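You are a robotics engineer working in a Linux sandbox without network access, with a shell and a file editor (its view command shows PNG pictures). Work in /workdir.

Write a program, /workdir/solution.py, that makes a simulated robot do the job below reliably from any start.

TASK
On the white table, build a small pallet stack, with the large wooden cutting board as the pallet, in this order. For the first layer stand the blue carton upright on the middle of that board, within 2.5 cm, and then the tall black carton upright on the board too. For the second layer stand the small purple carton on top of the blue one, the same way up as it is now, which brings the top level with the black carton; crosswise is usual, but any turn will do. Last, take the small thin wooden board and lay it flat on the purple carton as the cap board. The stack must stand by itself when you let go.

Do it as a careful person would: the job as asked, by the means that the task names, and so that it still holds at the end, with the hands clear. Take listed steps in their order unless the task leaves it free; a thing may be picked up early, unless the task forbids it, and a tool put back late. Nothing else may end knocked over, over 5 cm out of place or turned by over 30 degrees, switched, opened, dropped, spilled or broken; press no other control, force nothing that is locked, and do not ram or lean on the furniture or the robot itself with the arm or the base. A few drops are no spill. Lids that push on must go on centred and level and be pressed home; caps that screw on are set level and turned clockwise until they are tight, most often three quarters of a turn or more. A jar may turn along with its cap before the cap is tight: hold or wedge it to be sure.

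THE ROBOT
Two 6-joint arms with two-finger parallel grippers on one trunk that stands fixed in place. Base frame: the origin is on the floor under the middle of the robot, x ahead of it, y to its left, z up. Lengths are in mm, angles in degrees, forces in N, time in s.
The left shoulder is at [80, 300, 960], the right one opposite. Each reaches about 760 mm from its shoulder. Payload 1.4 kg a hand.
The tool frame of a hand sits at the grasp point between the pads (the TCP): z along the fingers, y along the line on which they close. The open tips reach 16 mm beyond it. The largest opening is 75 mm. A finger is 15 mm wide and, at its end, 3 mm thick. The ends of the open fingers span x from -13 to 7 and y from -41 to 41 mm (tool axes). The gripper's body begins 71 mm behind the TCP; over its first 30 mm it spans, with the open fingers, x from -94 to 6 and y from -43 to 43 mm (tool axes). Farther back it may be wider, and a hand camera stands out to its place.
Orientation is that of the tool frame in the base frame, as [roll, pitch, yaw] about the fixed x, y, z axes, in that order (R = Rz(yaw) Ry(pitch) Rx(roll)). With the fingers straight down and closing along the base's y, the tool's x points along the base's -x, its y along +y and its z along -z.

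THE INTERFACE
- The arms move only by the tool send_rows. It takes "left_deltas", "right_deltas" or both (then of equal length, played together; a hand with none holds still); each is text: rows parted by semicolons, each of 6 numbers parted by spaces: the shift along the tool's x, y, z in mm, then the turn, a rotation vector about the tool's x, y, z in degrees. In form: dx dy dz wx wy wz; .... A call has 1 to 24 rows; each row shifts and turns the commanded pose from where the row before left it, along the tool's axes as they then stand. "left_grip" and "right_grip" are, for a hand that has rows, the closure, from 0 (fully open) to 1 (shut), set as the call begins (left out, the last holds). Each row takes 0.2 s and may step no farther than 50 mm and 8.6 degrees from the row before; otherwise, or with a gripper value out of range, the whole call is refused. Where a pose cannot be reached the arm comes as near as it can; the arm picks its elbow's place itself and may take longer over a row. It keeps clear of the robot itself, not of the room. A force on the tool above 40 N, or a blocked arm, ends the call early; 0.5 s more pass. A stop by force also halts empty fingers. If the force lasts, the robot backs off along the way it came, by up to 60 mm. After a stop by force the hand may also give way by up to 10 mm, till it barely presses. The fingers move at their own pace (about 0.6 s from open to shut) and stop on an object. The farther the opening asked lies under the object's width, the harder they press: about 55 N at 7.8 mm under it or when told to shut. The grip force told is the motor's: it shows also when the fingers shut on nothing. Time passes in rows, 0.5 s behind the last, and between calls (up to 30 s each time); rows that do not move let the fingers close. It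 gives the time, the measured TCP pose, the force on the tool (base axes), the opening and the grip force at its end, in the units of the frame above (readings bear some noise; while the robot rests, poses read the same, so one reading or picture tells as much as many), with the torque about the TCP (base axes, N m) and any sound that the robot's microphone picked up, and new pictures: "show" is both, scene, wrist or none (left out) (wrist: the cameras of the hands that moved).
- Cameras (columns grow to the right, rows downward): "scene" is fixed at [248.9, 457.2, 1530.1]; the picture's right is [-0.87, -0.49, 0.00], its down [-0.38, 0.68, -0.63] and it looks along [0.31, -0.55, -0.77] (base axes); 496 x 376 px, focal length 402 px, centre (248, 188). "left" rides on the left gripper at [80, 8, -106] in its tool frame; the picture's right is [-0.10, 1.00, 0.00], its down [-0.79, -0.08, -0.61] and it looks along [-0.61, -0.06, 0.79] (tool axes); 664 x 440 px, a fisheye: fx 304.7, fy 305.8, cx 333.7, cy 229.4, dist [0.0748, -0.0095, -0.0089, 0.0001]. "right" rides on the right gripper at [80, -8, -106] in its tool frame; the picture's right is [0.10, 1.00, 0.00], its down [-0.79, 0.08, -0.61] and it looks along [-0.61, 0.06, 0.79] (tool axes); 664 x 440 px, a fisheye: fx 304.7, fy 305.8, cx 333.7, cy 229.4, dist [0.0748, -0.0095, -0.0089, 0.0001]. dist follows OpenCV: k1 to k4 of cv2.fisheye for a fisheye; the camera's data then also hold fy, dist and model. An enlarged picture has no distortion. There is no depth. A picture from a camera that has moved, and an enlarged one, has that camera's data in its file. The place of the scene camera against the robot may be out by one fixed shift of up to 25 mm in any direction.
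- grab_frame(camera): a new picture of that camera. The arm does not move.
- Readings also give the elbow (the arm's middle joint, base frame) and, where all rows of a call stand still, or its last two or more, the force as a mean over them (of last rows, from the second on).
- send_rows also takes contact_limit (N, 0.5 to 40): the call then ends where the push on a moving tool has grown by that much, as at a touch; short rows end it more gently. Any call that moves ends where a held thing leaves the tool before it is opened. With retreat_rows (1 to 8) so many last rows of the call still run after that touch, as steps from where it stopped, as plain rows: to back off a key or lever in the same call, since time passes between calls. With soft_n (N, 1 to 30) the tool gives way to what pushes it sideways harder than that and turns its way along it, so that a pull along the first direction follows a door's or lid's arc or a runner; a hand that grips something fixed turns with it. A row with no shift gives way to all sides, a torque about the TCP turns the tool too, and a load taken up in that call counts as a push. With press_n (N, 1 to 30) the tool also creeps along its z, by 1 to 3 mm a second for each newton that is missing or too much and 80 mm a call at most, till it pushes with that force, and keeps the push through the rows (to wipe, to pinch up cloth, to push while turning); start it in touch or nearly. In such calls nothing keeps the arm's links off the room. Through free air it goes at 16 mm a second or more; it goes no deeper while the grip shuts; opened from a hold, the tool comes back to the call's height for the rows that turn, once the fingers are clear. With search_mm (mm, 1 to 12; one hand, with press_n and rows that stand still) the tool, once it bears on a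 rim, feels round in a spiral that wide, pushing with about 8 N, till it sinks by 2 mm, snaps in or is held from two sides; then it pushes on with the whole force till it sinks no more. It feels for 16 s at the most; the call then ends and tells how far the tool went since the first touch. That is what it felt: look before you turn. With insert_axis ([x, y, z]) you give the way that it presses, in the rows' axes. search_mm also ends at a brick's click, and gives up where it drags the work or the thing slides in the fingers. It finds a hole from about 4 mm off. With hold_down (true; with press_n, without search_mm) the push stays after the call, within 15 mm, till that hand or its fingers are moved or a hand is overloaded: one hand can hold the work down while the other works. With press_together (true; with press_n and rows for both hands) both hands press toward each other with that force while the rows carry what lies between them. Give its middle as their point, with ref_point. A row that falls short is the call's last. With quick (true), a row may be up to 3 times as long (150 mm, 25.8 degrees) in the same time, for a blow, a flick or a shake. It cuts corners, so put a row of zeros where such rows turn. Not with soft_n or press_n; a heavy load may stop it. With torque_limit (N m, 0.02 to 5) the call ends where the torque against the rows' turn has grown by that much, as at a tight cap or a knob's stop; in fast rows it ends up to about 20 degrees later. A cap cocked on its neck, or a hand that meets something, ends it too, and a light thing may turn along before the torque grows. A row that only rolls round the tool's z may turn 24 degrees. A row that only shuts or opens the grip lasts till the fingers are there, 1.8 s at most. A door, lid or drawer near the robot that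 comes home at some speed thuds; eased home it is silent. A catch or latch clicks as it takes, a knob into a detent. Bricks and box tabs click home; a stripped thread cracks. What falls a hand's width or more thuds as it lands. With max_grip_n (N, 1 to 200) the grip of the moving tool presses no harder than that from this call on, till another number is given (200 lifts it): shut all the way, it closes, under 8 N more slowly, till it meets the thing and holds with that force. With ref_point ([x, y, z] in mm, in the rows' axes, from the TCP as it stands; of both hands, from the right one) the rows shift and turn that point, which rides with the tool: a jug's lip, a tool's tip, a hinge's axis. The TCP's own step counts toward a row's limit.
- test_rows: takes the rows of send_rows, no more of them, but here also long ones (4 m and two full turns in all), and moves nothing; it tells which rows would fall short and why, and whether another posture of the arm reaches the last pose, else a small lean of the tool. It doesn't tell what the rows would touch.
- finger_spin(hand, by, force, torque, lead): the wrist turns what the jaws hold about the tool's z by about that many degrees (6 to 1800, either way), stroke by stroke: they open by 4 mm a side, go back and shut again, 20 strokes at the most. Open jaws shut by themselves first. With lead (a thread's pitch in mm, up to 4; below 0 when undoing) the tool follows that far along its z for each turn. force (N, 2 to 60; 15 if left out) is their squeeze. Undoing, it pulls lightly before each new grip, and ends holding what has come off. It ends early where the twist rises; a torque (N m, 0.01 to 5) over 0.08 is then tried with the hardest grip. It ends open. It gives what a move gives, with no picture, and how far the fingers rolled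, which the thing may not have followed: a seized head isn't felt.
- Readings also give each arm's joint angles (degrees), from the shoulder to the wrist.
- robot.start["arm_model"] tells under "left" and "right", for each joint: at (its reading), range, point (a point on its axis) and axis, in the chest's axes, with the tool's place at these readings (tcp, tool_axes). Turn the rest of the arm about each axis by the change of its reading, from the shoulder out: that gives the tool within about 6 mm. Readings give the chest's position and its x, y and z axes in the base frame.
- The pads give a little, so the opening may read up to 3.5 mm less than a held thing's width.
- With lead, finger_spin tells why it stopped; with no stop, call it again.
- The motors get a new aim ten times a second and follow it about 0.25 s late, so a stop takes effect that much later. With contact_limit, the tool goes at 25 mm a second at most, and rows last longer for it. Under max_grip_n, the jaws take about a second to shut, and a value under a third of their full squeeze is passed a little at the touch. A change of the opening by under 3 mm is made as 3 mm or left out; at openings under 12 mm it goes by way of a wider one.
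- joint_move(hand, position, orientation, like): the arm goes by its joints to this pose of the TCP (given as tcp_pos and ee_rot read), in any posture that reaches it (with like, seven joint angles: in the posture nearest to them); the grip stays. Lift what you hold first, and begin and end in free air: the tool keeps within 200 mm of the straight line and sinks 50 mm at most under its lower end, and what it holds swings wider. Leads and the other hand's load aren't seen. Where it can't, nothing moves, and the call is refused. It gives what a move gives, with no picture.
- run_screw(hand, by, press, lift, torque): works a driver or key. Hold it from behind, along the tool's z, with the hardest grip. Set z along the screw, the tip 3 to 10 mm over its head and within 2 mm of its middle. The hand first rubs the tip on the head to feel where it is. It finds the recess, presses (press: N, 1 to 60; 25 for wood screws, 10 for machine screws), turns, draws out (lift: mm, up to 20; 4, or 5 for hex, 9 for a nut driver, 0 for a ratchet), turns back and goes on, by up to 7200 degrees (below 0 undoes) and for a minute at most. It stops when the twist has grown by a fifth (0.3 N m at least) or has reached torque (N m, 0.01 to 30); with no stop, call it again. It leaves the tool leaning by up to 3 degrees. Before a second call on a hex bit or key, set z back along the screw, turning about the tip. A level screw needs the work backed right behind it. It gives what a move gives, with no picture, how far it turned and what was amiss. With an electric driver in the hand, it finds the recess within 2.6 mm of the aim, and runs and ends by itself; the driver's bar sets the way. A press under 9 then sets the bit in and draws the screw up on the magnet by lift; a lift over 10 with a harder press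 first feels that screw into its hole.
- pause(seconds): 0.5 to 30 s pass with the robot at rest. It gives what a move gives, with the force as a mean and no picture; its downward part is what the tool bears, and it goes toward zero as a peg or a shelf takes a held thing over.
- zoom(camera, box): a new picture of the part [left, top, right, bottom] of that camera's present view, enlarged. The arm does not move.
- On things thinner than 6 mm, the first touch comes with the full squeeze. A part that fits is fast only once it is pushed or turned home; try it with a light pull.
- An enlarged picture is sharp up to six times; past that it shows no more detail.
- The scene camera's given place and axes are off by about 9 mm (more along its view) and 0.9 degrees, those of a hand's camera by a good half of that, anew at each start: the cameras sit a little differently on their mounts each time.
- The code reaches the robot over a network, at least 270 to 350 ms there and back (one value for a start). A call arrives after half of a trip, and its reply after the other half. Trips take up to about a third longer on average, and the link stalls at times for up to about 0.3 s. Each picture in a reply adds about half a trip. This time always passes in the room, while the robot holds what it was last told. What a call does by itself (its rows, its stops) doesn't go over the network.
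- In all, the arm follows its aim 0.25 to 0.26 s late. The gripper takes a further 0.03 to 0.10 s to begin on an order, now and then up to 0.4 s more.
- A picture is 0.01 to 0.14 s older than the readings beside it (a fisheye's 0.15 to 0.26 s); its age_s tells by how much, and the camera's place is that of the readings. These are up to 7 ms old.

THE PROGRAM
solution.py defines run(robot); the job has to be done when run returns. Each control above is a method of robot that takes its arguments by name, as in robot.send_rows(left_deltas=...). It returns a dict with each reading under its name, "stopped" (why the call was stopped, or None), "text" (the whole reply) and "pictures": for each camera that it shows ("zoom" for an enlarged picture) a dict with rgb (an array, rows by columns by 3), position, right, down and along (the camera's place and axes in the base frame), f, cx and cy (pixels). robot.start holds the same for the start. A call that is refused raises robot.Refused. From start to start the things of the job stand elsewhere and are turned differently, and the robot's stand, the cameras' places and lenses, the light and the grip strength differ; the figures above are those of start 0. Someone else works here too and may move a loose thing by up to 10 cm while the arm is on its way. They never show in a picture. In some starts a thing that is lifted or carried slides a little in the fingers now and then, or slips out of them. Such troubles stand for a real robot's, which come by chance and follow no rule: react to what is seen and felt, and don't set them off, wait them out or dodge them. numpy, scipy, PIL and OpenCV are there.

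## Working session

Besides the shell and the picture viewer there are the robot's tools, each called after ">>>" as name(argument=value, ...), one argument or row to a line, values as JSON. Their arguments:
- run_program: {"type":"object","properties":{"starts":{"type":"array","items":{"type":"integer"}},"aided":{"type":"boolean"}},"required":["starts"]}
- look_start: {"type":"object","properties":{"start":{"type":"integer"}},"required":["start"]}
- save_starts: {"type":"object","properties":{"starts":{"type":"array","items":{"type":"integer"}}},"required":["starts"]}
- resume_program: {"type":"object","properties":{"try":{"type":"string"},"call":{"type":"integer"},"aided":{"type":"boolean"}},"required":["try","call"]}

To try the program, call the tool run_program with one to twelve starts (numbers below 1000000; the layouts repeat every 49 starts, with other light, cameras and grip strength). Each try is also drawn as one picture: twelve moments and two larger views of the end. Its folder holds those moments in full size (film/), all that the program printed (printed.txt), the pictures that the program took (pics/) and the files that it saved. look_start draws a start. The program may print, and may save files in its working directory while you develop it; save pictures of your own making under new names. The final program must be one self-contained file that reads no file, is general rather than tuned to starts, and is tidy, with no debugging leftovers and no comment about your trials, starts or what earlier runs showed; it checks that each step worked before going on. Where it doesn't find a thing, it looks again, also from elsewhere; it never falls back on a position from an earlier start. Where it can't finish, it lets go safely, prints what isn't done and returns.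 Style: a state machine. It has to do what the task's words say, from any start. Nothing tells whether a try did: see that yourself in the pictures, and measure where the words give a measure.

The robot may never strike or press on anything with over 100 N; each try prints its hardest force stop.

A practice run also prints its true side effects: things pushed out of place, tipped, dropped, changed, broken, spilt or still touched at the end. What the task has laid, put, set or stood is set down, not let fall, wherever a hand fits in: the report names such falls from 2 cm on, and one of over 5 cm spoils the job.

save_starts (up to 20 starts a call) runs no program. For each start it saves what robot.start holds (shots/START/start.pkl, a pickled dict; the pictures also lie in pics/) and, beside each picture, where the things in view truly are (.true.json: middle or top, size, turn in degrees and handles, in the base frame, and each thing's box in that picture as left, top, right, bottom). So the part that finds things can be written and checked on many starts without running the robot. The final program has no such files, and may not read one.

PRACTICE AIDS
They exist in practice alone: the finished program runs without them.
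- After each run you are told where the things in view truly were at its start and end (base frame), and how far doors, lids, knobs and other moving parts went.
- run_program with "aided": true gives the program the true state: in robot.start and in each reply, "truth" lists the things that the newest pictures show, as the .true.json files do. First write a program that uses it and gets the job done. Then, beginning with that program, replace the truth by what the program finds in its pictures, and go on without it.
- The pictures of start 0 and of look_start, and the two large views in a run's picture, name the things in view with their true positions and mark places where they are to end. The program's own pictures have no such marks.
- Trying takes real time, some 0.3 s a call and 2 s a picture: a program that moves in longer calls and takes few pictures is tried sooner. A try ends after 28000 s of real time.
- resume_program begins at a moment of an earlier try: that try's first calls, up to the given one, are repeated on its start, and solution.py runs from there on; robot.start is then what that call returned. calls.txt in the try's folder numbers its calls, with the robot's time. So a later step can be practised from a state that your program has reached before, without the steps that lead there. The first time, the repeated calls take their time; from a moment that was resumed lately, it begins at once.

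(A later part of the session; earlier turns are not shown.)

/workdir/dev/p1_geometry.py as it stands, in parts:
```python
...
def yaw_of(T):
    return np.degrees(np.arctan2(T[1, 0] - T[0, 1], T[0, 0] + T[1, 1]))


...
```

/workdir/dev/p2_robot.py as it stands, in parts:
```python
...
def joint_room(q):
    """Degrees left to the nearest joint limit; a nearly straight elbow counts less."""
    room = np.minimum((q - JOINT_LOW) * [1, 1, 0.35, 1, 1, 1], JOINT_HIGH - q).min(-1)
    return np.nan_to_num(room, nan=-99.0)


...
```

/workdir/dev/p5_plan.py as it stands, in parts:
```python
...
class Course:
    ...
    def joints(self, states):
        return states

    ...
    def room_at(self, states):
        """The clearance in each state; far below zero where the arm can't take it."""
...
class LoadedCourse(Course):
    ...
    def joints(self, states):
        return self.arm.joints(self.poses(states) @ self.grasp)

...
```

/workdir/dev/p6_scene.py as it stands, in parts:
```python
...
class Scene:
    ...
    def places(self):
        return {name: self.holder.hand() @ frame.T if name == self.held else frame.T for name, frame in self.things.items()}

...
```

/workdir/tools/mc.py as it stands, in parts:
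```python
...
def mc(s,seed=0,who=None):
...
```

```bash
cd /workdir; export OMP_NUM_THREADS=1; cat > /tmp/t29.py <<'E'
import sys;sys.path.insert(0,'/workdir/tools')
import mc
from mc import *
np.set_printoptions(precision=0,suppress=True,linewidth=200)
old=Job.find_way
def fw(self,start):
    way=self.way;r=old(self,start)
    if self.scene.held and not r:
        c=self.course;print({n:(T[:3,3],round(yaw_of(T))) for n,T in self.scene.places().items()});print('target',self.move.target[:3,3],yaw_of(self.move.target))
        q=c.joints(way)
        for s,a,b,qq in zip(way,c.room_at(way),joint_room(q),q): print(s,'room %.0f jr %.1f'%(a,b),qq)
        sys.exit()
    return r
Job.find_way=fw
mc(int(sys.argv[1]))
E
python3 /tmp/t29.py 21 > /tmp/a.out & python3 /tmp/t29.py 0 > /tmp/b.out; wait; cat /tmp/a.out /tmp/b.out
```

```text
{'blue': (array([641., 172., 842.]), 1), 'black': (array([430.,  76., 862.]), 179), 'purple': (array([ 471., -326.,  795.]), -114), 'cap': (array([ 631., -378.,  885.]), 0), 'tin': (array([ 631., -378.,  820.]), 0), 'pallet': (array([554., -81., 767.]), -171), 'table': (array([ 630., -128.,  760.]), 0)}
target [554. -81. 839.] -20.748858614397285
[634. 176. 845.  -1.   0.   0.] room 25 jr 19.2 [ 14.  49.  69.  25. 101.  11.]
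[629. 181. 845.  -2.   0.   0.] room 24 jr 20.0 [ 14.  48.  71.  24. 100.   9.]
[626. 174. 853.  -3.   0.   0.] room 34 jr 19.8 [ 14.  47.  70.  25. 100.   9.]
[623. 166. 861.  -3.   0.   0.] room 44 jr 19.6 [ 15.  46.  70.  27. 100.   9.]
[620. 158. 869.  -4.   1.   0.] room 42 jr 19.3 [ 16.  46.  69.  28. 100.  10.]
[617. 150. 877.  -5.   1.   0.] room 36 jr 19.0 [ 17.  45.  68.  30. 100.  10.]
[614. 143. 884.  -5.   1.  -0.] room 29 jr 18.6 [ 18.  45.  67.  31. 100.  10.]
[611. 135. 892.  -6.   1.  -0.] room 23 jr 18.2 [ 19.  45.  66.  33. 100.  10.]
[607. 127. 900.  -7.   1.  -0.] room 17 jr 17.7 [ 19.  44.  64.  34. 100.  10.]
[604. 119. 908.  -8.   1.  -0.] room 18 jr 17.2 [ 20.  44.  63.  36. 100.  11.]
[601. 112. 916.  -8.   1.  -0.] room 22 jr 16.6 [ 21.  44.  61.  38. 100.  11.]
[598. 104. 924.  -9.   1.  -0.] room 25 jr 16.0 [ 22.  44.  59.  40. 100.  11.]
[595.  96. 932. -10.   1.  -0.] room 29 jr 15.2 [ 23.  44.  57.  42. 100.  11.]
[592.  88. 940. -10.   1.  -0.] room 33 jr 14.4 [ 24.  45.  55.  44. 100.  11.]
[589.  80. 948. -11.   1.  -0.] room 36 jr 13.5 [ 25.  45.  52.  46. 100.  11.]
[585.  70. 946. -10.   1.  -0.] room 28 jr 13.4 [ 26.  46.  52.  46. 102.  13.]
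[582.  60. 943. -10.   1.  -0.] room 22 jr 13.1 [ 27.  46.  51.  47. 103.  14.]
[579.  49. 941.  -9.   1.  -0.] room 19 jr 12.8 [ 28.  47.  50.  47. 104.  16.]
[576.  39. 939.  -9.   1.  -0.] room 19 jr 12.4 [ 30.  48.  49.  47. 105.  17.]
[573.  29. 936.  -8.   1.  -0.] room 24 jr 11.9 [ 31.  49.  48.  48. 106.  19.]
[570.  18. 934.  -7.   1.  -0.] room 28 jr 11.3 [ 32.  50.  46.  49. 107.  20.]
[566.   8. 932.  -7.   1.  -0.] room 32 jr 10.6 [ 34.  52.  44.  50. 109.  22.]
[565.  -0. 925.  -8.   1.  -0.] room 29 jr 10.8 [ 34.  52.  45.  49. 108.  21.]
[564.  -8. 919.  -9.   1.  -0.] room 26 jr 10.9 [ 35.  53.  45.  47. 108.  21.]
[563. -16. 912. -11.   1.  -0.] room 23 jr 11.0 [ 35.  54.  45.  46. 107.  20.]
[562. -25. 905. -12.   1.  -0.] room 20 jr 11.0 [ 36.  54.  45.  45. 107.  20.]
[561. -33. 899. -13.   0.  -0.] room 24 jr 11.0 [ 37.  55.  45.  44. 107.  19.]
[560. -41. 892. -14.   0.  -0.] room 29 jr 10.9 [ 37.  56.  45.  43. 106.  19.]
[559. -49. 886. -16.   0.  -0.] room 34 jr 10.7 [ 38.  57.  44.  42. 106.  18.]
[558. -57. 879. -17.   0.  -0.] room 40 jr 10.5 [ 39.  59.  44.  42. 105.  18.]
[557. -65. 872. -18.   0.  -0.] room 41 jr 10.2 [ 39.  60.  43.  41. 105.  17.]
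[555. -73. 866. -19.   0.  -0.] room 33 jr 9.8 [ 40.  61.  42.  41. 105.  16.]
[554. -81. 859. -21.   0.   0.] room 25 jr 9.4 [ 40.  63.  41.  40. 104.  16.]
{'blue': (array([691., 154., 850.]), 0), 'black': (array([475.,  59., 862.]), -151), 'purple': (array([ 525., -292.,  795.]), -170), 'cap': (array([ 670., -315.,  885.]), 0), 'tin': (array([ 670., -315.,  820.]), 0), 'pallet': (array([ 616., -106.,  767.]), -15), 'table': (array([669., -65., 760.]), 0)}
target [ 616. -106.  839.] -14.911988845234623
[692. 148. 850.  -2.  -0.  -0.] room 31 jr 18.4 [ 15.  54.  66.   2. 101.   6.]
[694. 140. 855.  -4.  -0.  -0.] room 37 jr 17.7 [ 15.  54.  64.   4. 100.   6.]
[695. 131. 860.  -6.  -0.  -0.] room 42 jr 16.9 [16. 55. 62.  5. 98.  5.]
[697. 123. 865.  -8.  -0.  -0.] room 42 jr 16.1 [16. 56. 60.  6. 97.  4.]
[699. 114. 870. -11.  -0.  -0.] room 42 jr 15.1 [16. 56. 57.  8. 95.  3.]
[701. 106. 875. -13.  -0.  -0.] room 42 jr 14.1 [17. 57. 54. 10. 94.  2.]
[702.  97. 880. -15.  -0.  -0.] room 42 jr 12.9 [17. 59. 51. 12. 92.  1.]
[704.  89. 885. -17.  -0.  -0.] room 42 jr 11.6 [17. 60. 47. 15. 90.  0.]
[706.  80. 890. -19.  -0.  -1.] room 42 jr 9.9 [18. 62. 42. 17. 89. -1.]
[708.  71. 894. -21.  -0.  -1.] room 42 jr 7.9 [18. 64. 36. 21. 87. -2.]
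[710.  63. 899. -23.  -0.  -1.] room 42 jr 5.0 [18. 68. 28. 25. 86. -3.]
[711.  54. 904. -25.  -0.  -1.] room -999 jr -99.0 [18. nan nan nan 84. -4.]
[713.  46. 909. -27.  -0.  -1.] room -999 jr -99.0 [19. nan nan nan 83. -5.]
[708.  36. 907. -28.  -0.  -1.] room -999 jr -99.0 [20. nan nan nan 83. -4.]
[703.  26. 905. -28.  -0.  -1.] room -999 jr -99.0 [21. nan nan nan 83. -4.]
[699.  15. 903. -29.  -0.  -1.] room -999 jr -99.0 [22. nan nan nan 84. -4.]
[694.   5. 901. -29.  -0.  -1.] room -999 jr -99.0 [23. nan nan nan 84. -4.]
[689.  -5. 899. -30.  -0.  -1.] room -999 jr -99.0 [24. nan nan nan 85. -3.]
[684. -15. 897. -31.  -0.  -1.] room -999 jr -99.0 [25. nan nan nan 85. -3.]
[679. -25. 895. -31.  -0.  -1.] room -999 jr -99.0 [26. nan nan nan 86. -3.]
[674. -35. 893. -32.  -0.  -1.] room -999 jr -99.0 [27. nan nan nan 86. -3.]
[669. -46. 891. -32.  -0.  -0.] room -999 jr -99.0 [28. nan nan nan 86. -2.]
[664. -56. 889. -33.  -0.  -0.] room -999 jr -99.0 [29. nan nan nan 87. -2.]
[660. -66. 887. -33.  -0.  -0.] room -999 jr -99.0 [30. nan nan nan 87. -2.]
[655. -76. 885. -34.  -0.  -0.] room -999 jr -99.0 [31. nan nan nan 88. -2.]
[650. -86. 883. -34.  -0.  -0.] room -999 jr -99.0 [32. nan nan nan 88. -1.]
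[645. -96. 881. -35.  -0.  -0.] room -999 jr -99.0 [33. nan nan nan 89. -1.]
[ 640. -106.  879.  -35.   -0.   -0.] room -999 jr -99.0 [34. nan nan nan 89. -1.]
[ 634. -106.  874.  -38.   -0.   -0.] room -999 jr -99.0 [34. nan nan nan 87. -2.]
[ 628. -106.  869.  -40.   -0.   -0.] room 32 jr 5.4 [33. 71. 29. 22. 85. -4.]
[ 622. -106.  864.  -42.   -0.   -0.] room 27 jr 7.7 [33. 68. 36. 18. 82. -5.]
[ 616. -106.  859.  -45.    0.    0.] room 22 jr 9.4 [33. 67. 41. 15. 80. -7.]
```

```bash
cd /workdir; ls; ls dev tools; wc -l dev/p*.py; cat solution.py; cat dev/harness.py
```

```text
dev
dev_bak_013
dev_bak_014
pics
runs
shots
solution.py
start0
tools
view
dev:
__pycache__
data.py
exp_grip.py
harness.py
kin.py
mont.py
p1_geometry.py
p2_robot.py
p3_vision.py
p4_arm.py
p5_plan.py
p6_scene.py
p7_job.py
perc.py
replay.py
top.py
viz.py

tools:
calls.py
hand.py
mc.py
ov.py
pics.py
plan.py
sag.py
slides.py
sub.py
surv.py
   182 dev/p1_geometry.py
   119 dev/p2_robot.py
   328 dev/p3_vision.py
   197 dev/p4_arm.py
   523 dev/p5_plan.py
   270 dev/p6_scene.py
   380 dev/p7_job.py
    57 dev/perc.py
  2056 total
import sys;sys.path.insert(0,'/workdir/dev')
from harness import run
"""Dev wrapper: records replies, logs estimates against truth."""
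import pickle,time,copy,sys,os
import p6_scene,p7_job
from p7_job import *
from data import truth_of,tilts_of
import p4_arm,traceback
np.set_printoptions(precision=1,suppress=True,linewidth=200)
class Rec:
    def __init__(s,robot):
        s.robot=robot;s.start=robot.start;s.Refused=robot.Refused;s.log=[('start',{},s.pack(robot.start))];s.last=robot.start;s.truth={}
    def pack(s,r):
        r=dict(r);r['pictures']={k:{**p,'rgb':cv2.imencode('.png',p['rgb'])[1]} for k,p in r.get('pictures',{}).items()};return r
    def __getattr__(s,n):
        f=getattr(s.robot,n)
        def g(**k):
            r=f(**k);s.log.append((n,k,s.pack(r)))
            if 'time' in r: s.last=r
            if r.get('truth'):
                new=truth_of(r['truth']);tl=tilts_of(r['truth'])
                for m,T in new.items():
                    if m in s.truth and (JOB is None or JOB.scene.held!=m) and (np.linalg.norm(T[:3,3]-s.truth[m][:3,3])>3 or abs((yaw_of(T)-yaw_of(s.truth[m])+180)%360-180)>3):
                        out('  !! [%d] %s moved'%(len(s.log)-1,m),s.truth[m][:3,3],'->',T[:3,3],'yaw %.0f->%.0f tilt %s'%(yaw_of(s.truth[m]),yaw_of(T),tl[m]))
                s.truth={**s.truth,**new};s.fresh=new;s.tilt=tl
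            if r.get('stopped'): out('STOPPED',r['stopped'])
            for l in r['text'].split('\n'):
                if l.startswith(('sound','heard')) or 'thud' in l: out('SOUND',l)
            return r
        return g
F=None;R=None;JOB=None;T0=time.process_time()
def out(*a): print(*a,file=F,flush=True)
def ratio(v,n,th):
    e,f=agreement(v,n,th);return '%d/%d'%(f,e)
GAUGE=np.eye(4)
def gauge(P,tr,names):
    A=np.array([P[n][:2,3] for n in names]);B=np.array([tr[n][:2,3] for n in names]);w=np.ones(len(A))
    for _ in range(8):
        a,b=w@A/w.sum(),w@B/w.sum();u,v=A-a,B-b
        G=pose(turn(2,np.degrees(np.arctan2(w@(u[:,0]*v[:,1]-u[:,1]*v[:,0]),w@(u*v).sum(1)))));G[:2,3]=b-G[:2,:2]@a
        w=1/(1+((A@G[:2,:2].T+G[:2,3]-B)**2).sum(1)/9)
    return G
def debug(kind,sc,shots,views):
    P=sc.places();tr=getattr(R,'fresh',{});s=[]
    if kind=='survey':
        tr=R.truth
        out(' views',[ '%.2f'%np.divide(*np.sum([agreement([v],n,sc.things) for n in sc.things if n!='table'],0)[::-1]) for v in views])
    common=[n for n in R.truth if n in P and n!=sc.held and n in tr]
    global GAUGE
    if kind=='survey' and len(common)>2: GAUGE=gauge(P,tr,common)
    P={n:GAUGE@T for n,T in P.items()}
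    for n in sc.things:
        if n=='table': continue
        e_,f_=agreement(views,n,sc.things)
        t='%s %s'%(n[:3].upper() if n==sc.held else n[:3],'+'.join(ratio([v],n,sc.things) for v in views) if kind=='look' else ratio(views,n,sc.things));bad=f_<0.55*e_ and e_>15
        if n in tr:
            e=P[n][:3,3]-tr[n][:3,3];y=(yaw_of(P[n])-yaw_of(tr[n])+90)%180-90 if n!='tin' else 0;t+='(%.0f,%.0f,%.0f,%.0f)'%(*e,y)
            bad|=np.linalg.norm(e)>6 or abs(y)>3
        if bad or n==sc.held or kind=='survey': s.append(('*' if bad else '')+t)
    x=''
    if sc.held:
        f=sc.things[sc.held];x='grasp %s lean %.1f/%s z %.0f'%(sc.grasp()[:3,3],lean_of(P[sc.held]),getattr(R,'tilt',{}).get(sc.held,''),P[sc.held][2,3])
    out('  [%d]'%(len(R.log)-1),' '.join(s),x,sc.lost or '')
def log(state,job):
    global JOB;JOB=job
    m=job.move;x=''
    if state=='carry': return
    if m and state in('fetch','set_down'): x='%s %s cost %.1f serves %s%s tilt %.0f at %s target %s'%(m.name,m.side,m.cost,m.serves,'' if m.hover else ' DRAG',np.degrees(np.arcsin(-m.grasp[2,0])),m.grasp[:3,3],m.target[:3,3])
    if m and state in('gripped','released','let_go','unloaded'): a=job.arms[m.side];x='open %.1f force %s grip %s'%(a.opening,np.array(R.last[m.side+'_force']),R.last[m.side+'_grasp_force'])
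    out('%s t=%.0f cpu=%.0f'%(state,R.last['time'],time.process_time()-T0),x)
def note(arm,call,d,a):
    if d>9 or a>2.5: out('   dev [%d] %.0f mm %.1f deg'%(len(R.log)-1,d,a))
p4_arm.NOTE=note;p6_scene.DEBUG=debug;p7_job.LOG=log
def run(robot):
    global F,R
    F=open('trace.txt','w');R=Rec(robot)
    try: p7_job.run(R)
    except Exception: out(traceback.format_exc());raise
    finally: pickle.dump(R.log,open('log.pkl','wb'))
```

```bash
cd /workdir; cat dev/p1_geometry.py dev/p2_robot.py
```

```text
import numpy as np
import cv2
from scipy.linalg import block_diag
from scipy.spatial import ConvexHull
from scipy.spatial.transform import Rotation

# ---------------------------------------------------------------- poses (4 x 4, mm and degrees)

UP = np.array([0.0, 0.0, 1.0])


def turn(axis, degrees):
    """Rotation about axis 0, 1 or 2; for an array of angles, one matrix each."""
    a = np.radians(degrees)
    i, j = (axis + 1) % 3, (axis + 2) % 3
    R = np.zeros(np.shape(a) + (3, 3))
    R[..., axis, axis] = 1
    R[..., i, i] = R[..., j, j] = np.cos(a)
    R[..., j, i] = np.sin(a)
    R[..., i, j] = -np.sin(a)
    return R


def pose(R=np.eye(3), p=(0, 0, 0)):
    T = np.zeros(np.broadcast_shapes(np.shape(R)[:-2], np.shape(p)[:-1]) + (4, 4))
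    T[..., :3, :3], T[..., :3, 3], T[..., 3, 3] = R, p, 1
    return T


def inverse(T):
    R = np.swapaxes(T[..., :3, :3], -1, -2)
    return pose(R, -(R @ T[..., :3, 3:])[..., 0])


def carry(T, points):
    return points @ np.swapaxes(T[..., :3, :3], -1, -2) + T[..., None, :3, 3]


def shifted(T, d):
    return pose(T[..., :3, :3], T[..., :3, 3] + d)


def nudged(T, twist):
    """T shifted by twist[:3] and turned about its own origin by twist[3:], in the outer axes."""
    return pose(Rotation.from_rotvec(twist[3:], degrees=True).as_matrix() @ T[:3, :3], T[:3, 3] + twist[:3])


def twist_between(A, B):
    """The twist that nudges A into B."""
    return np.r_[B[:3, 3] - A[:3, 3], Rotation.from_matrix(B[:3, :3] @ A[:3, :3].T).as_rotvec(degrees=True)]


def apart(A, B):
    """Distance and angle between two poses."""
    t = twist_between(A, B)
    return np.linalg.norm(t[:3]), np.linalg.norm(t[3:])


def yaw_of(T):
    return np.degrees(np.arctan2(T[1, 0] - T[0, 1], T[0, 0] + T[1, 1]))


def lean_of(T):
    return np.degrees(np.arccos(np.clip(T[2, 2], -1, 1)))


def levelled(T, pivot):
    """T tipped about a point till its most nearly upright axis is upright."""
    axis = np.abs(T[2, :3]).argmax()
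    tip = np.cross(T[:3, axis] * np.sign(T[2, axis]), UP)
    R = Rotation.from_rotvec(unit(tip) * np.arcsin(min(np.linalg.norm(tip), 1))).as_matrix()
    return pose(R, pivot - R @ pivot) @ T


def unit(v):
    return v / np.maximum(np.linalg.norm(v, axis=-1, keepdims=True), 1e-9)


def grid(*axes):
    return np.stack(np.meshgrid(*axes, indexing="ij"), -1).reshape(-1, len(axes)).astype(float)


# ---------------------------------------------------------------- the shapes of things

class Solid:
    """A convex solid: its corners, its face planes, and its edges with the two faces at each."""

    def __init__(self, corners):
        hull = ConvexHull(corners)
        self.corners = hull.points[hull.vertices]
        self.planes, face = np.unique(hull.equations.round(5) + 0.0, axis=0, return_inverse=True)
        edges = [(np.delete(tri, k), (face[i], face[j])) for i, tri in enumerate(hull.simplices)
                 for k, j in enumerate(hull.neighbors[i]) if face[i] < face[j]]
        self.edge_ends = hull.points[np.array([e[0] for e in edges])]
        self.edge_faces = np.array([e[1] for e in edges])
        self.half = np.abs(self.corners).max(0)
        self.roof, self.round = None, False

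    def distance(self, x, y, z):
        """The signed distance of points from the box or cylinder round the solid, less the parts above its roof."""
        if self.round:
            x, y = np.hypot(x, y), 0 * y
        a, b, c = (np.abs(v) - float(h) for v, h in zip((x, y, z), self.half))
        d = np.sqrt(np.maximum(a, 0) ** 2 + np.maximum(b, 0) ** 2 + np.maximum(c, 0) ** 2) + np.minimum(np.maximum(np.maximum(a, b), c), 0)
        return d if self.roof is None else np.maximum(d, (z - self.half[2] + self.roof * np.abs(y)) / np.hypot(1, self.roof))

    def skin(self):
        """Points on the faces of that box, closer together on its edges."""
        steps = [np.linspace(-h, h, 2 * int(h / 26 + 1) + 1) for h in self.half]
        fine = [np.linspace(-h, h, int(h / 5) + 2) for h in self.half]
        faces, edges = grid(*steps), grid(*fine)
        return np.r_[faces[(np.abs(faces) == self.half).sum(1) == 1], edges[(np.abs(edges) == self.half).sum(1) >= 2]]

    def outline(self, eye, step):
        """Points on the outline as seen from eye, about step radians apart, with their edges' directions."""
        facing = self.planes[:, :3] @ eye + self.planes[:, 3] > 0
        ends = self.edge_ends[facing[self.edge_faces[:, 0]] != facing[self.edge_faces[:, 1]]]
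        points, directions = [np.zeros((0, 3))], [np.zeros((0, 3))]
        for a, b in ends:
            u, v = unit(a - eye), unit(b - eye)
            n = int(np.arccos(np.clip(u @ v, -1, 1)) / step + 0.4)
            t = (np.arange(n) + 0.5) / max(n, 1)
            wa, wb = (1 - t) / np.linalg.norm(a - eye), t / np.linalg.norm(b - eye)
            points.append((wa[:, None] * a + wb[:, None] * b) / (wa + wb)[:, None])
            d = unit(b - a)
            directions.append(np.tile(d * np.sign(np.cross(u, d) @ (self.corners.mean(0) - eye)), (n, 1)))
        return np.concatenate(points), np.concatenate(directions)

    def entry(self, eye, rays):
        """Where eye + t * ray enters the solid (inf where it misses)."""
        speed = rays @ self.planes[:, :3].T
        speed[np.abs(speed) < 1e-9] = 1e-9
        t = -(self.planes[:, :3] @ eye + self.planes[:, 3]) / speed
        near = np.where(speed < 0, t, 0).max(1)
        return np.where(near < np.where(speed > 0, t, np.inf).min(1), near, np.inf)


def mirrored(points):
    """The points with their mirror images in x and in y."""
    return np.concatenate([np.array(points, float) * [i, j, 1] for i in (1, -1) for j in (1, -1)])


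def block(x, y, z):
    return Solid(mirrored([(x / 2, y / 2, z / 2), (x / 2, y / 2, -z / 2)]))


def board(x, y, z, corner, bevel):
    return Solid(mirrored([(x / 2 - corner + (corner - inset) * np.cos(a), y / 2 - corner + (corner - inset) * np.sin(a), h)
                           for inset, h in ((bevel, z / 2), (0, z / 2 - bevel), (0, bevel - z / 2), (bevel, -z / 2))
                           for a in np.radians([0, 30, 60, 90])]))


def gabled(x, y, z, roof, bevel):
    solid = Solid(mirrored([(x / 2 - along, w, h) for along, inset in ((0, bevel), (bevel, 0)) for w, h in
                            ((y / 2 - inset, -z / 2 + inset + 0.8), (y / 2 - inset, z / 2 - roof - inset / 2), (0, z / 2 - inset))]))
    solid.half, solid.roof = np.array([x, y, z]) / 2, 2 * roof / y
    return solid


def cylinder(diameter, bottom, top):
    solid = Solid([turn(2, angle) @ (diameter / 2, 0, h) for angle in range(0, 360, 15) for h in (bottom, top)])
    solid.round = True
    return solid


def label(diameter, bottom, top):
    """A label round a tin, less its upper rim, whose far half the tin hides."""
    solid = cylinder(diameter, bottom, top)
    seen = solid.edge_ends[..., 2].min(1) < top
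    solid.edge_ends, solid.edge_faces = solid.edge_ends[seen], solid.edge_faces[seen]
    return solid


SHAPES = {
    "table": block(500, 700, 1),
    "pallet": board(280, 200, 14, 12, 1.5),
    "blue": block(90, 50, 130),
    "black": gabled(70, 60, 205, 18.5, 2.0),
    "purple": block(100, 40, 70),
    "cap": block(190, 132, 10),
    "tin": cylinder(84, -60, 60),
}
from p1_geometry import *  #DEV


# ---------------------------------------------------------------- the arms

SIDES = {"left": 1.0, "right": -1.0}
UPPER_ARM, FOREARM, WRIST_LINK, ELBOW_BEND = 264.0, 252.25, 74.0, 13.76
WRIST = np.array([-44.0, 0.0, -166.3])          # where the last two axes cross, in the tool frame
JOINT_LOW = np.array([-100.0, -88.0, ELBOW_BEND, -88.0, 8.0, -118.0])
JOINT_HIGH = np.array([100.0, 118.0, 165.0, 88.0, 172.0, 118.0])
FINGERS_DOWN = np.diag([-1.0, 1.0, -1.0])
FULL_OPENING = 75.0


def other(side):
    return "left" if side == "right" else "right"


def shoulder_axis(side):
    return np.array([60.0, 300.0 * SIDES[side], 960.0])


def tool_axes(heading, tilt, roll=0.0):
    """Fingers down, then rolled, tilted forward and headed."""
    return turn(2, heading) @ turn(1, -np.asarray(tilt, float)) @ turn(2, roll) @ FINGERS_DOWN


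def skeleton(side, q):
    """For joint angles q (..., 6): the tool pose, and shoulder, elbow, wrist joint, wrist and wrist motor."""
    s = SIDES[side]
    swing = turn(2, -s * q[..., 0])
    pitch = q[..., 1] + q[..., 2] + q[..., 3]
    points = [shoulder_axis(side) + 20 * swing[..., 0]]
    for length, angle in ((UPPER_ARM, q[..., 1]), (FOREARM, q[..., 1] + q[..., 2] - ELBOW_BEND), (WRIST_LINK, pitch)):
        points.append(points[-1] + length * (swing @ turn(1, angle))[..., 2])
    link = swing @ turn(1, pitch - 180)
    R = link @ turn(0, s * (q[..., 4] - 90)) @ turn(2, s * q[..., 5]) @ FINGERS_DOWN
    return pose(R, points[-1] - R @ WRIST), np.stack(points + [points[-1] + 65 * link[..., 0]], -2)


def joints_for(side, T):
    """Joint angles for tool poses T; NaN where the wrist is out of reach."""
    s = SIDES[side]
    W = T[..., :3, 3] + T[..., :3, :3] @ WRIST - shoulder_axis(side)
    heading = np.degrees(np.arctan2(W[..., 1], W[..., 0]))
    M = turn(2, -heading) @ T[..., :3, :3] @ FINGERS_DOWN
    pitch = np.arctan2(M[..., 0, 2], M[..., 2, 2]) + np.pi
    r = np.hypot(W[..., 0], W[..., 1]) - 20 - WRIST_LINK * np.sin(pitch)
    h = W[..., 2] - WRIST_LINK * np.cos(pitch)
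    k = (r * r + h * h - UPPER_ARM ** 2 - FOREARM ** 2) / (2 * UPPER_ARM * FOREARM)
    bend = np.arccos(np.where(np.abs(k) <= 1, k, np.nan))
    lift = np.degrees(np.arctan2(r, h) - np.arctan2(FOREARM * np.sin(bend), UPPER_ARM + FOREARM * k))
    elbow = np.degrees(bend) + ELBOW_BEND
    return np.stack([-s * heading, lift, elbow, np.degrees(pitch) - lift - elbow,
                     90 + s * np.degrees(np.arcsin(np.clip(-M[..., 1, 2], -1, 1))),
                     s * np.degrees(np.arctan2(M[..., 1, 0], M[..., 1, 1]))], -1)


def joint_room(q):
    """Degrees left to the nearest joint limit; a nearly straight elbow counts less."""
    room = np.minimum((q - JOINT_LOW) * [1, 1, 0.35, 1, 1, 1], JOINT_HIGH - q).min(-1)
    return np.nan_to_num(room, nan=-99.0)


def arm_balls(points):
    """The arm's links, from the points of skeleton(), as balls: centres and radii."""
    links = ((0, 1, 8, 42), (1, 2, 8, 42), (2, 3, 3, 38), (3, 4, 3, 42))
    centres = [points[..., a, None, :] + (points[..., b, None, :] - points[..., a, None, :]) * np.linspace(0, 1, n)[:, None]
               for a, b, n, _ in links]
    return np.concatenate(centres, -2), np.concatenate([np.full(n, r) for _, _, n, r in links])


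def finger_points(opening, s):
    """Points on one finger's inner and outer face (tool frame)."""
    rows = ((16, -7, 3), (5, -16, 5), (-6, -26, 6), (-17, -37, 8), (-27, -47, 12), (-37, -60, 17),
            (-46, -76, 21), (-54, -95, 25), (-71, -95, 25))
    return np.array([(x, s * (opening / 2 + y), z) for z, back, thick in rows for y in (0, thick)
                     for x in np.linspace(back, 7, int((7 - back) / 15) + 2)])


def hand_balls(opening):
    """The gripper with its camera as balls (tool frame): the fingers' skin first, then the rest."""
    fingers = np.concatenate([finger_points(opening, s) for s in (1, -1)])
    rest = [(*p, 13) for p in grid(np.linspace(-82, -6, 5), np.linspace(-33, 33, 5), [-77])]
    rest += [(-44, 0, z, 31) for z in (-105, -130, -155, -180)] + [(-82, 0, -102, 18)]
    rest += [(x, 0, -121, 12) for x in np.linspace(-5, 67, 7)] + [(84, 0, -118, 22)]
    balls = np.concatenate([np.c_[fingers, np.zeros(len(fingers))], rest])
    return balls[:, :3], balls[:, 3]


def hand_solids(opening):
    """The gripper as convex solids (tool frame), for what it hides from a camera."""
    fingers = [finger_points(opening, s) for s in (1, -1)]
    parts = [f[keep] for f in fingers for keep in (f[:, 2] >= -17, (f[:, 2] <= -17) & (f[:, 0] >= -61), f[:, 2] <= -37)]
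    parts += [grid((-95, 7), (-46, 46), (-63, -92)), grid((-74, -14), (-30, 30), (-92, -200))]
    return [Solid(p) for p in parts]


class OpenJaws:
    """The outline that the open gripper shows its own camera (tool frame)."""

    OUTER = [(7, 1.5, 16), (7, 2.9, 10), (7, 4.2, 2), (7, 5.8, -8), (7, 8.9, -18), (7, 13.3, -28), (7, 17.4, -38),
             (7, 20.8, -46), (7, 22.8, -52)]
    INNER = [(-49.6, 2.9, -28), (-38.1, 1.7, -18), (-28.8, 1.1, -8), (-19.7, 0.4, 2), (-12.5, 0.4, 10), (-7, 0.3, 16)]

    def __init__(self, side):
        lines = [((np.array(line) + [0, FULL_OPENING / 2, 0]) * [1, s, 1])[::s] for line in (self.OUTER, self.INNER) for s in (1, -1)]
        for z, ys in ((-63.5, np.linspace(4, 21, 4)), (-73.4, -np.linspace(7, 21, 4))):
            lines.append(grid([7], np.sort(SIDES[side] * ys), [z]))
        a, b = np.concatenate([line[:-1] for line in lines]), np.concatenate([line[1:] for line in lines])
        self.points = np.concatenate([a + t * (b - a) for t in (0.17, 0.5, 0.83)])
        self.directions = np.tile(unit(b - a), (3, 1))

    def outline(self, eye, step):
        return self.points, self.directions


# What the cameras go by: the tin's red label, and else the whole shapes.
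LOOKS = {**SHAPES, "tin": label(83, -57, 36), **{side: OpenJaws(side) for side in SIDES}}
```

```bash
cd /workdir; cat dev/p3_vision.py
```

```text
from p2_robot import *  #DEV


# ---------------------------------------------------------------- cameras and colours

COLOUR = {"table": "white", "pallet": "wood", "cap": "wood", "tin": "red", "blue": "blue", "purple": "purple", "black": "black",
          "left": "black", "right": "black"}
CARTONS = ("blue", "black", "purple")
TABLE_TOP = 760.0


class Frame:
    """A pose under estimation: in the base frame or on a parent, with its prior and that prior's spread."""

    def __init__(self, T, parent=None):
        self.T, self.parent = T, parent
        self.expect(np.zeros(6))

    def expect(self, spread, T=None):
        self.T = self.T if T is None else T
        spread = np.array(spread, float)
        self.prior, self.covariance = self.T, spread if spread.ndim == 2 else np.diag(np.maximum(spread, 1e-3) ** 2)
        return self

    def world(self):
        return self.T if self.parent is None else self.parent.world() @ self.T

    def lineage(self):
        return [self] + (self.parent.lineage() if self.parent else [])

    def motion(self, X):
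        """How world points X riding on this frame move with its twist: (n, 3, 6)."""
        A = np.eye(3) if self.parent is None else self.parent.world()[:3, :3]
        spin = np.radians(np.cross(A.T[None], (X - self.world()[:3, 3])[:, None])).transpose(0, 2, 1)
        return np.concatenate([np.broadcast_to(A, spin.shape), spin], 2)


def camera_pose(picture):
    R = np.stack([picture["right"], picture["down"], picture["along"]], 1)
    return pose(Rotation.from_matrix(R).as_matrix(), picture["position"])


def above(x, level, softness):
    return 0.5 + 0.5 * np.tanh((x - level) / (2 * softness))


def pick(image, uv):
    """The image's values at the pixel places uv (..., 2), interpolated."""
    flat = np.asarray(uv, np.float32).reshape(-1, 2)
    padded = np.resize(flat, (-(-max(len(flat), 1) // 1024), 1024, 2))
    values = cv2.remap(image, padded, None, cv2.INTER_LINEAR, borderMode=cv2.BORDER_REPLICATE)
    return values.reshape((-1,) + image.shape[2:])[:len(flat)].reshape(uv.shape[:-1] + image.shape[2:])


class View:
    """One picture, with the frame of its camera."""

    def __init__(self, picture, camera):
        self.camera = camera
        self.rgb = cv2.GaussianBlur(np.asarray(picture["rgb"], np.float32), (0, 0), 0.7)
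        self.focal = np.array([picture["f"], picture.get("fy", picture["f"])], float)
        self.centre = np.array([picture["cx"], picture["cy"]], float)
        self.size = np.array(self.rgb.shape[1::-1])
        self.angles = self.radii = None
        if picture.get("model") == "fisheye":
            self.angles = np.linspace(0, 1.45, 300)
            self.radii = self.angles * np.polyval(np.r_[picture["dist"][::-1], 1], self.angles ** 2)
        self.robot_depth = np.full(self.rgb.shape[:2], 1e5, np.float32)
        self.colours = {}

    def eye(self):
        return self.camera.world()[:3, 3]

    def pixels(self, C):
        """Pixel places of points in the camera's axes; far outside the picture for those it can't see."""
        if self.angles is None:
            scale = 1 / np.maximum(C[..., 2], 1e-3)
        else:
            r = np.maximum(np.hypot(C[..., 0], C[..., 1]), 1e-6)
            scale = np.interp(np.arctan2(r, C[..., 2]), self.angles, self.radii, right=50.0) / r
        return np.clip(C[..., :2] * scale[..., None] * self.focal + self.centre, -2e4, 2e4)

    def project(self, X):
        T = self.camera.world()
        return self.pixels((X - T[:3, 3]) @ T[:3, :3])

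    def rays(self, uv):
        """Unit rays (base frame) through pixel places."""
        m = (uv - self.centre) / self.focal
        r = np.maximum(np.linalg.norm(m, axis=-1, keepdims=True), 1e-9)
        angle = np.arctan(r) if self.angles is None else np.interp(r, self.radii, self.angles)
        return np.concatenate([m / r * np.sin(angle), np.cos(angle)], -1) @ self.camera.world()[:3, :3].T

    def inside(self, uv, margin=3):
        ok = ((uv > margin) & (uv < self.size - 1 - margin)).all(-1)
        if self.angles is not None:
            ok &= np.linalg.norm((uv - self.centre) / self.focal, axis=-1) < 1.1
        return ok

    def sparse_pixels(self, step):
        return grid(np.arange(step / 2, self.size[1], step), np.arange(step / 2, self.size[0], step))[:, ::-1]

    def tint(self):
        """The camera's colour cast, from where the white table is expected."""
        uv = self.sparse_pixels(4)
        rays, eye = self.rays(uv), self.eye()
        hit = eye + rays * ((TABLE_TOP - eye[2]) / np.minimum(rays[:, 2:], -1e-6))
        zone = (np.abs(hit[:, 0] - 600) < 250) & (np.abs(hit[:, 1] + 50) < 380)
        c = pick(self.rgb, uv[zone])
        c = c[c[:, 2] > 0.7 * np.percentile(c[:, 2], 80)] + 1
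        unclipped = c[c.max(1) < 250]
        c = unclipped if len(unclipped) > 40 else c
        cool = c[:, 2] / c[:, 0]
        return np.median((c / c[:, 2:])[cool >= np.percentile(cool, 30)], 0)

    def balance(self, tint):
        """Maps of how well each pixel fits each colour."""
        white = tint * max(np.percentile((self.rgb / tint).min(2), 92), 110)
        L = np.log((self.rgb / white.astype(np.float32)) + 0.03)
        red, blue, light = L[..., 0] - L[..., 1], L[..., 2] - L[..., 1], L[..., 1]
        grey = 1 - above(np.hypot(red, blue), 0.2, 0.03)
        self.colours = {
            "blue": above(blue - red, 0.33, 0.05) * above(-red, 0.04, 0.03),
            "purple": above(red + blue, 0.28, 0.05) * above(np.minimum(red, blue), 0.05, 0.025),
            "red": above(red, 0.58, 0.07),
            "wood": above(red - blue, 0.28, 0.035) * above(light, -1.35, 0.1) * above(-red, -0.42, 0.04) * above(-blue, 0.1, 0.03),
            "black": above(-light, 0.95, 0.12) * np.maximum(grey, above(-light, 2.2, 0.1)),
            "dark": above(-light, 0.55, 0.1) * above(blue - red, -0.3, 0.04),
            "white": np.clip(1 + light / 0.6, 0, 1) * grey}
        return self

    def mask_robot(self, solids, balls):
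        """Note how far off the robot is in each pixel: solids are (Solid, pose) pairs, balls (centres, radii)."""
        uv = self.sparse_pixels(4)
        rays, eye = self.rays(uv), self.eye()
        depth = np.full(len(uv), 1e5)
        for solid, T in solids:
            depth = np.minimum(depth, solid.entry(carry(inverse(T), eye[None])[0], rays @ T[:3, :3]))
        for centre, radius in zip(*balls):
            along = rays @ (centre - eye)
            hit = (along > 0) & (np.sum((centre - eye) ** 2) - along ** 2 < radius ** 2)
            depth[hit] = np.minimum(depth[hit], along[hit] - radius)
        coarse = depth.reshape(-1, len(np.arange(2, self.size[0], 4))).astype(np.float32)
        self.robot_depth = cv2.resize(cv2.erode(coarse, np.ones((3, 3))), tuple(self.size), interpolation=cv2.INTER_NEAREST)
        return self

    def clear(self, name, X, uv, things):
        """Which of these points of a thing are in plain sight, and not in front of something of the same colour."""
        eye = self.eye()
        distance = np.linalg.norm(X - eye, axis=-1)
        ok = self.inside(uv) & (pick(self.robot_depth, uv.round()) > (1e4 if name == "black" else distance))
        for n, frame in things.items():
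            if n not in (name, "table") and ok.any():
                T = frame.world()
                entry = SHAPES[n].entry(carry(inverse(T), eye[None])[0], (X[ok] - eye) @ T[:3, :3])
                ok[ok] = entry > (1e3 if COLOUR[n] == COLOUR[name] else 0.99)
        return ok

    def outline(self, name, T, spacing):
        """Points on the outline of a thing at pose T, about spacing pixels apart, and the way outward at each."""
        P, D = LOOKS[name].outline(carry(inverse(T), self.eye()[None])[0], spacing / self.focal[0])
        X = carry(T, P)
        return X, unit(np.cross(D @ T[:3, :3].T, X - self.eye()))


# ---------------------------------------------------------------- fitting shapes to pictures

def find_edges(view, name, things, reach):
    """Along a thing's expected outline: the points, their pixel normals, how far off its edge lies, and how surely."""
    X, out = view.outline(name, things[name].world(), 10 if name == "table" else 5)
    uv = view.project(X)
    normal = unit(view.project(X + 0.1 * out) - uv)
    slack = min(reach, 3) * out * np.linalg.norm(X - view.eye(), axis=1, keepdims=True) / view.focal[0]
    ok = view.clear(name, X + slack, view.project(X + slack), things) & view.clear(name, X - slack, view.project(X - slack), things)
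    X, uv, normal = X[ok], uv[ok], normal[ok]
    if not len(X):
        return X, normal, np.zeros(0), np.zeros(0)
    steps = np.arange(-reach - 4, reach + 5.0)
    lines = (uv[:, None, None] + steps[:, None, None] * normal[:, None, None]
             + np.array([-1.5, 0, 1.5])[:, None] * (normal @ [[0, 1], [-1, 0]])[:, None, None])
    n = 2 * reach + 1

    def beside(colour, way):
        member = pick(view.colours[colour], lines).mean(2)
        return sum(member[:, 4 + way * k:4 + way * k + n] for k in (2, 3, 4)) / 3

    colour = pick(view.rgb, lines).mean(2)
    slope = np.linalg.norm(colour[:, 2:] - colour[:, :-2], axis=2)
    sharp = np.maximum(slope[:, 3:-3] - 0.5 * (slope[:, 1:-5] + slope[:, 5:-1]), 0)         # the rims of shadows are soft
    likely = np.clip((beside(COLOUR[name], -1) - beside(COLOUR[name], 1) - 0.2) / 0.3, 0, 1)
    if name in CARTONS:
        likely = np.maximum(likely, 0.6 * beside("dark", -1) * (1 - (name != "black") * beside(COLOUR[name], 1)))
    weight = likely * np.clip((sharp - 2) / 7, 0, 1) * view.inside(lines[:, 4:-4, 1])
    best = (weight * sharp ** 0.5 * np.exp(-0.5 * (steps[4:-4] / reach) ** 2)).argmax(1)
    rows = np.arange(len(X))
    a, b, c = (slope[rows, best + 3 + k] for k in (-1, 0, 1))
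    return X, normal, steps[best + 4] + np.clip(0.5 * (a - c) / np.minimum(a - 2 * b + c, -1e-3), -0.7, 0.7), weight[rows, best]


def pixel_gradient(view, X, normal):
    """How far each point moves along its pixel normal for a millimetre along each base axis."""
    return np.einsum("nkp,np->nk", view.project(X[:, None] + 0.1 * np.eye(3)) - view.project(X)[:, None], normal) / 0.1


def fit(views, things, free, reaches=(12, 8, 5, 3, 3), names=None):
    """Move the free frames so that the things' outlines meet the edges in the views. Gives each one's information."""
    column = {frame: 6 * i for i, frame in enumerate(free)}
    stiffness = block_diag(*[np.linalg.inv(f.covariance) for f in free])
    for reach in reaches:
        blocks, offsets, weights = [np.zeros((0, len(stiffness)))], [np.zeros(0)], [np.zeros(0)]
        for view in views:
            for name in names or things:
                X, normal, offset, weight = find_edges(view, name, things, reach)
                gradient = pixel_gradient(view, X, normal)
                J = np.zeros((len(X), len(stiffness)))
                for frames, sign in ((things[name].lineage(), 1), (view.camera.lineage(), -1)):
                    for frame in frames:
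                        if frame in column:
                            J[:, column[frame]:column[frame] + 6] += sign * np.einsum("nk,nkj->nj", gradient, frame.motion(X))
                blocks.append(J)
                offsets.append(offset)
                weights.append(weight * (0.4 if name == "table" else 1))
        J, offset, weight = np.concatenate(blocks), np.concatenate(offsets), np.concatenate(weights)
        pull = stiffness @ np.concatenate([twist_between(f.T, f.prior) for f in free])
        step = np.zeros(len(stiffness))
        for scale in (0.8, 0.5, 0.35, 0.3):
            w = weight / (1 + ((offset - J @ step) / (scale * reach)) ** 2) ** 2 / (0.4 * reach) ** 2
            H = J.T @ (J * w[:, None]) + stiffness
            step = np.linalg.solve(H, J.T @ (w * offset) + pull)
        for frame, i in column.items():
            frame.T = nudged(frame.T, step[i:i + 6])
    return {frame: H[i:i + 6, i:i + 6] for frame, i in column.items()}


def agreement(views, name, things):
    """How many outline points of a thing should show in the views, and at how many an edge is really there."""
    edges = [find_edges(view, name, things, 4) for view in views]
    return sum(len(e[0]) for e in edges), sum(np.sum(e[3] * (np.abs(e[2]) < 1.8)) for e in edges)


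# ---------------------------------------------------------------- coarse search

def probes(view, name, T, spacing, width):
    """Points on a thing's outline, with the step (width mm, or 3 pixels at least) to just outside it."""
    distance = np.linalg.norm(T[:3, 3] - view.eye())
    X, out = view.outline(name, T, spacing * view.focal[0] / distance)
    depth = np.linalg.norm(X - view.eye(), axis=1, keepdims=True)
    return X, out * np.maximum(width, 3 * depth / view.focal[0])


def evidence(view, name, inner, outer, valid):
    """For pairs of pixel places: up to 1 where the thing's colour ends between them, below 0 where it is missing."""
    member = view.colours[COLOUR[name]]
    within, beyond = pick(member, inner), pick(member, outer)
    return (within * (1 - beyond) - 0.6 * (1 - within)) * (valid & view.inside(inner) & view.inside(outer))


def scan(views, name, things, T, shifts, width):
    """The evidence for a thing at pose T under each of the shifts."""
    total = np.zeros(len(shifts))
    for view in views:
        X, out = probes(view, name, T, 14, width)
        if len(X):
            X = X + shifts[:, None]
            inner = view.project(X - out)
            valid = view.clear(name, X - out, inner, things)
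            total += evidence(view, name, inner, view.project(X + out), valid).sum(1)
    return total


def shows(views, name, centre, radius):
    """Whether any view has the thing's colour near this place."""
    X = centre + grid(*[np.linspace(-radius, radius, 7)] * 2, [-20, 0, 20])
    return any((pick(v.colours[COLOUR[name]], v.project(X)) * v.inside(v.project(X)) > 0.5).sum() >= 2 for v in views)


def search(views, name, things, starts):
    """The pose with the best evidence for a thing within 50 mm of any of these; None if there is hardly any."""
    coarse = grid(*[np.arange(-43.75, 50, 12.5)] * 2, [0])
    found = []
    for T in starts:
        scores = scan(views, name, {}, T, coarse, 9)
        found.append((scores.max(), shifted(T, coarse[scores.argmax()])))
    fine = grid(*[np.arange(-12, 13, 4)] * 2, [0])
    best = (3, None)
    for _, T in sorted(found, key=lambda f: -f[0])[:10]:
        for angle in (0, -7, 7):
            turned = nudged(T, np.array([0, 0, 0, 0, 0, angle]))
            scores = scan(views, name, things, turned, fine, 5)
            best = max(best, (scores.max(), shifted(turned, fine[scores.argmax()])), key=lambda f: f[0])
    return best[1]


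def realign(view, things, frame, degrees):
    """Turn the frame that carries the view's camera, by up to so many degrees, till the things match the picture."""
    centre, limit = np.zeros(3), degrees
    for width in (10, 5):
        turns = centre + grid(*[np.linspace(-limit, limit, 9)] * 3)
        R = Rotation.from_rotvec(turns, degrees=True).as_matrix()
        pivot = frame.world()[:3, 3]
        cameras = inverse(pose(R, pivot - R @ pivot) @ view.camera.world())
        total = -2.0 * np.sum(turns ** 2, 1) / degrees ** 2
        for name, thing in things.items():
            X, out = probes(view, name, thing.world(), 40 if name == "table" else 14, width)
            keep = view.inside(view.project(X), -40)
            if keep.any() and frame not in thing.lineage():
                X, out = X[keep], out[keep]
                inner, outer = view.pixels(carry(cameras, X - out)), view.pixels(carry(cameras, X + out))
                valid = view.clear(name, X, view.project(X), things) & (pick(view.robot_depth, inner.round()) > 1e4)
                total += evidence(view, name, inner, outer, valid).sum(1)
        centre, limit = turns[total.argmax()], limit / 3
    frame.T = nudged(frame.T, np.r_[0, 0, 0, centre])


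def calibrate_mount(views, side, mount):
    """Where a hand's camera really sits, from how its open fingers show in these views."""
    jaws = {side: Frame(np.eye(4))}
    camera = Frame(mount).expect([5, 4, 5, 0.3, 0.3, 0.3])
    shifts = grid(*[np.arange(-13.5, 14, 1.5)] * 3)
    total = -0.02 * np.sum(shifts ** 2, 1)
    for view in views:
        view.camera = camera
        X, out = view.outline(side, np.eye(4), 5)
        X = X - shifts[:, None]
        total += evidence(view, side, view.project(X - 1.5 * out), view.project(X + 1.5 * out), True).sum(1)
    camera.T = shifted(camera.T, shifts[total.argmax()])
    fit(views, jaws, [camera], (8, 5, 4, 3))
    return camera.T
```

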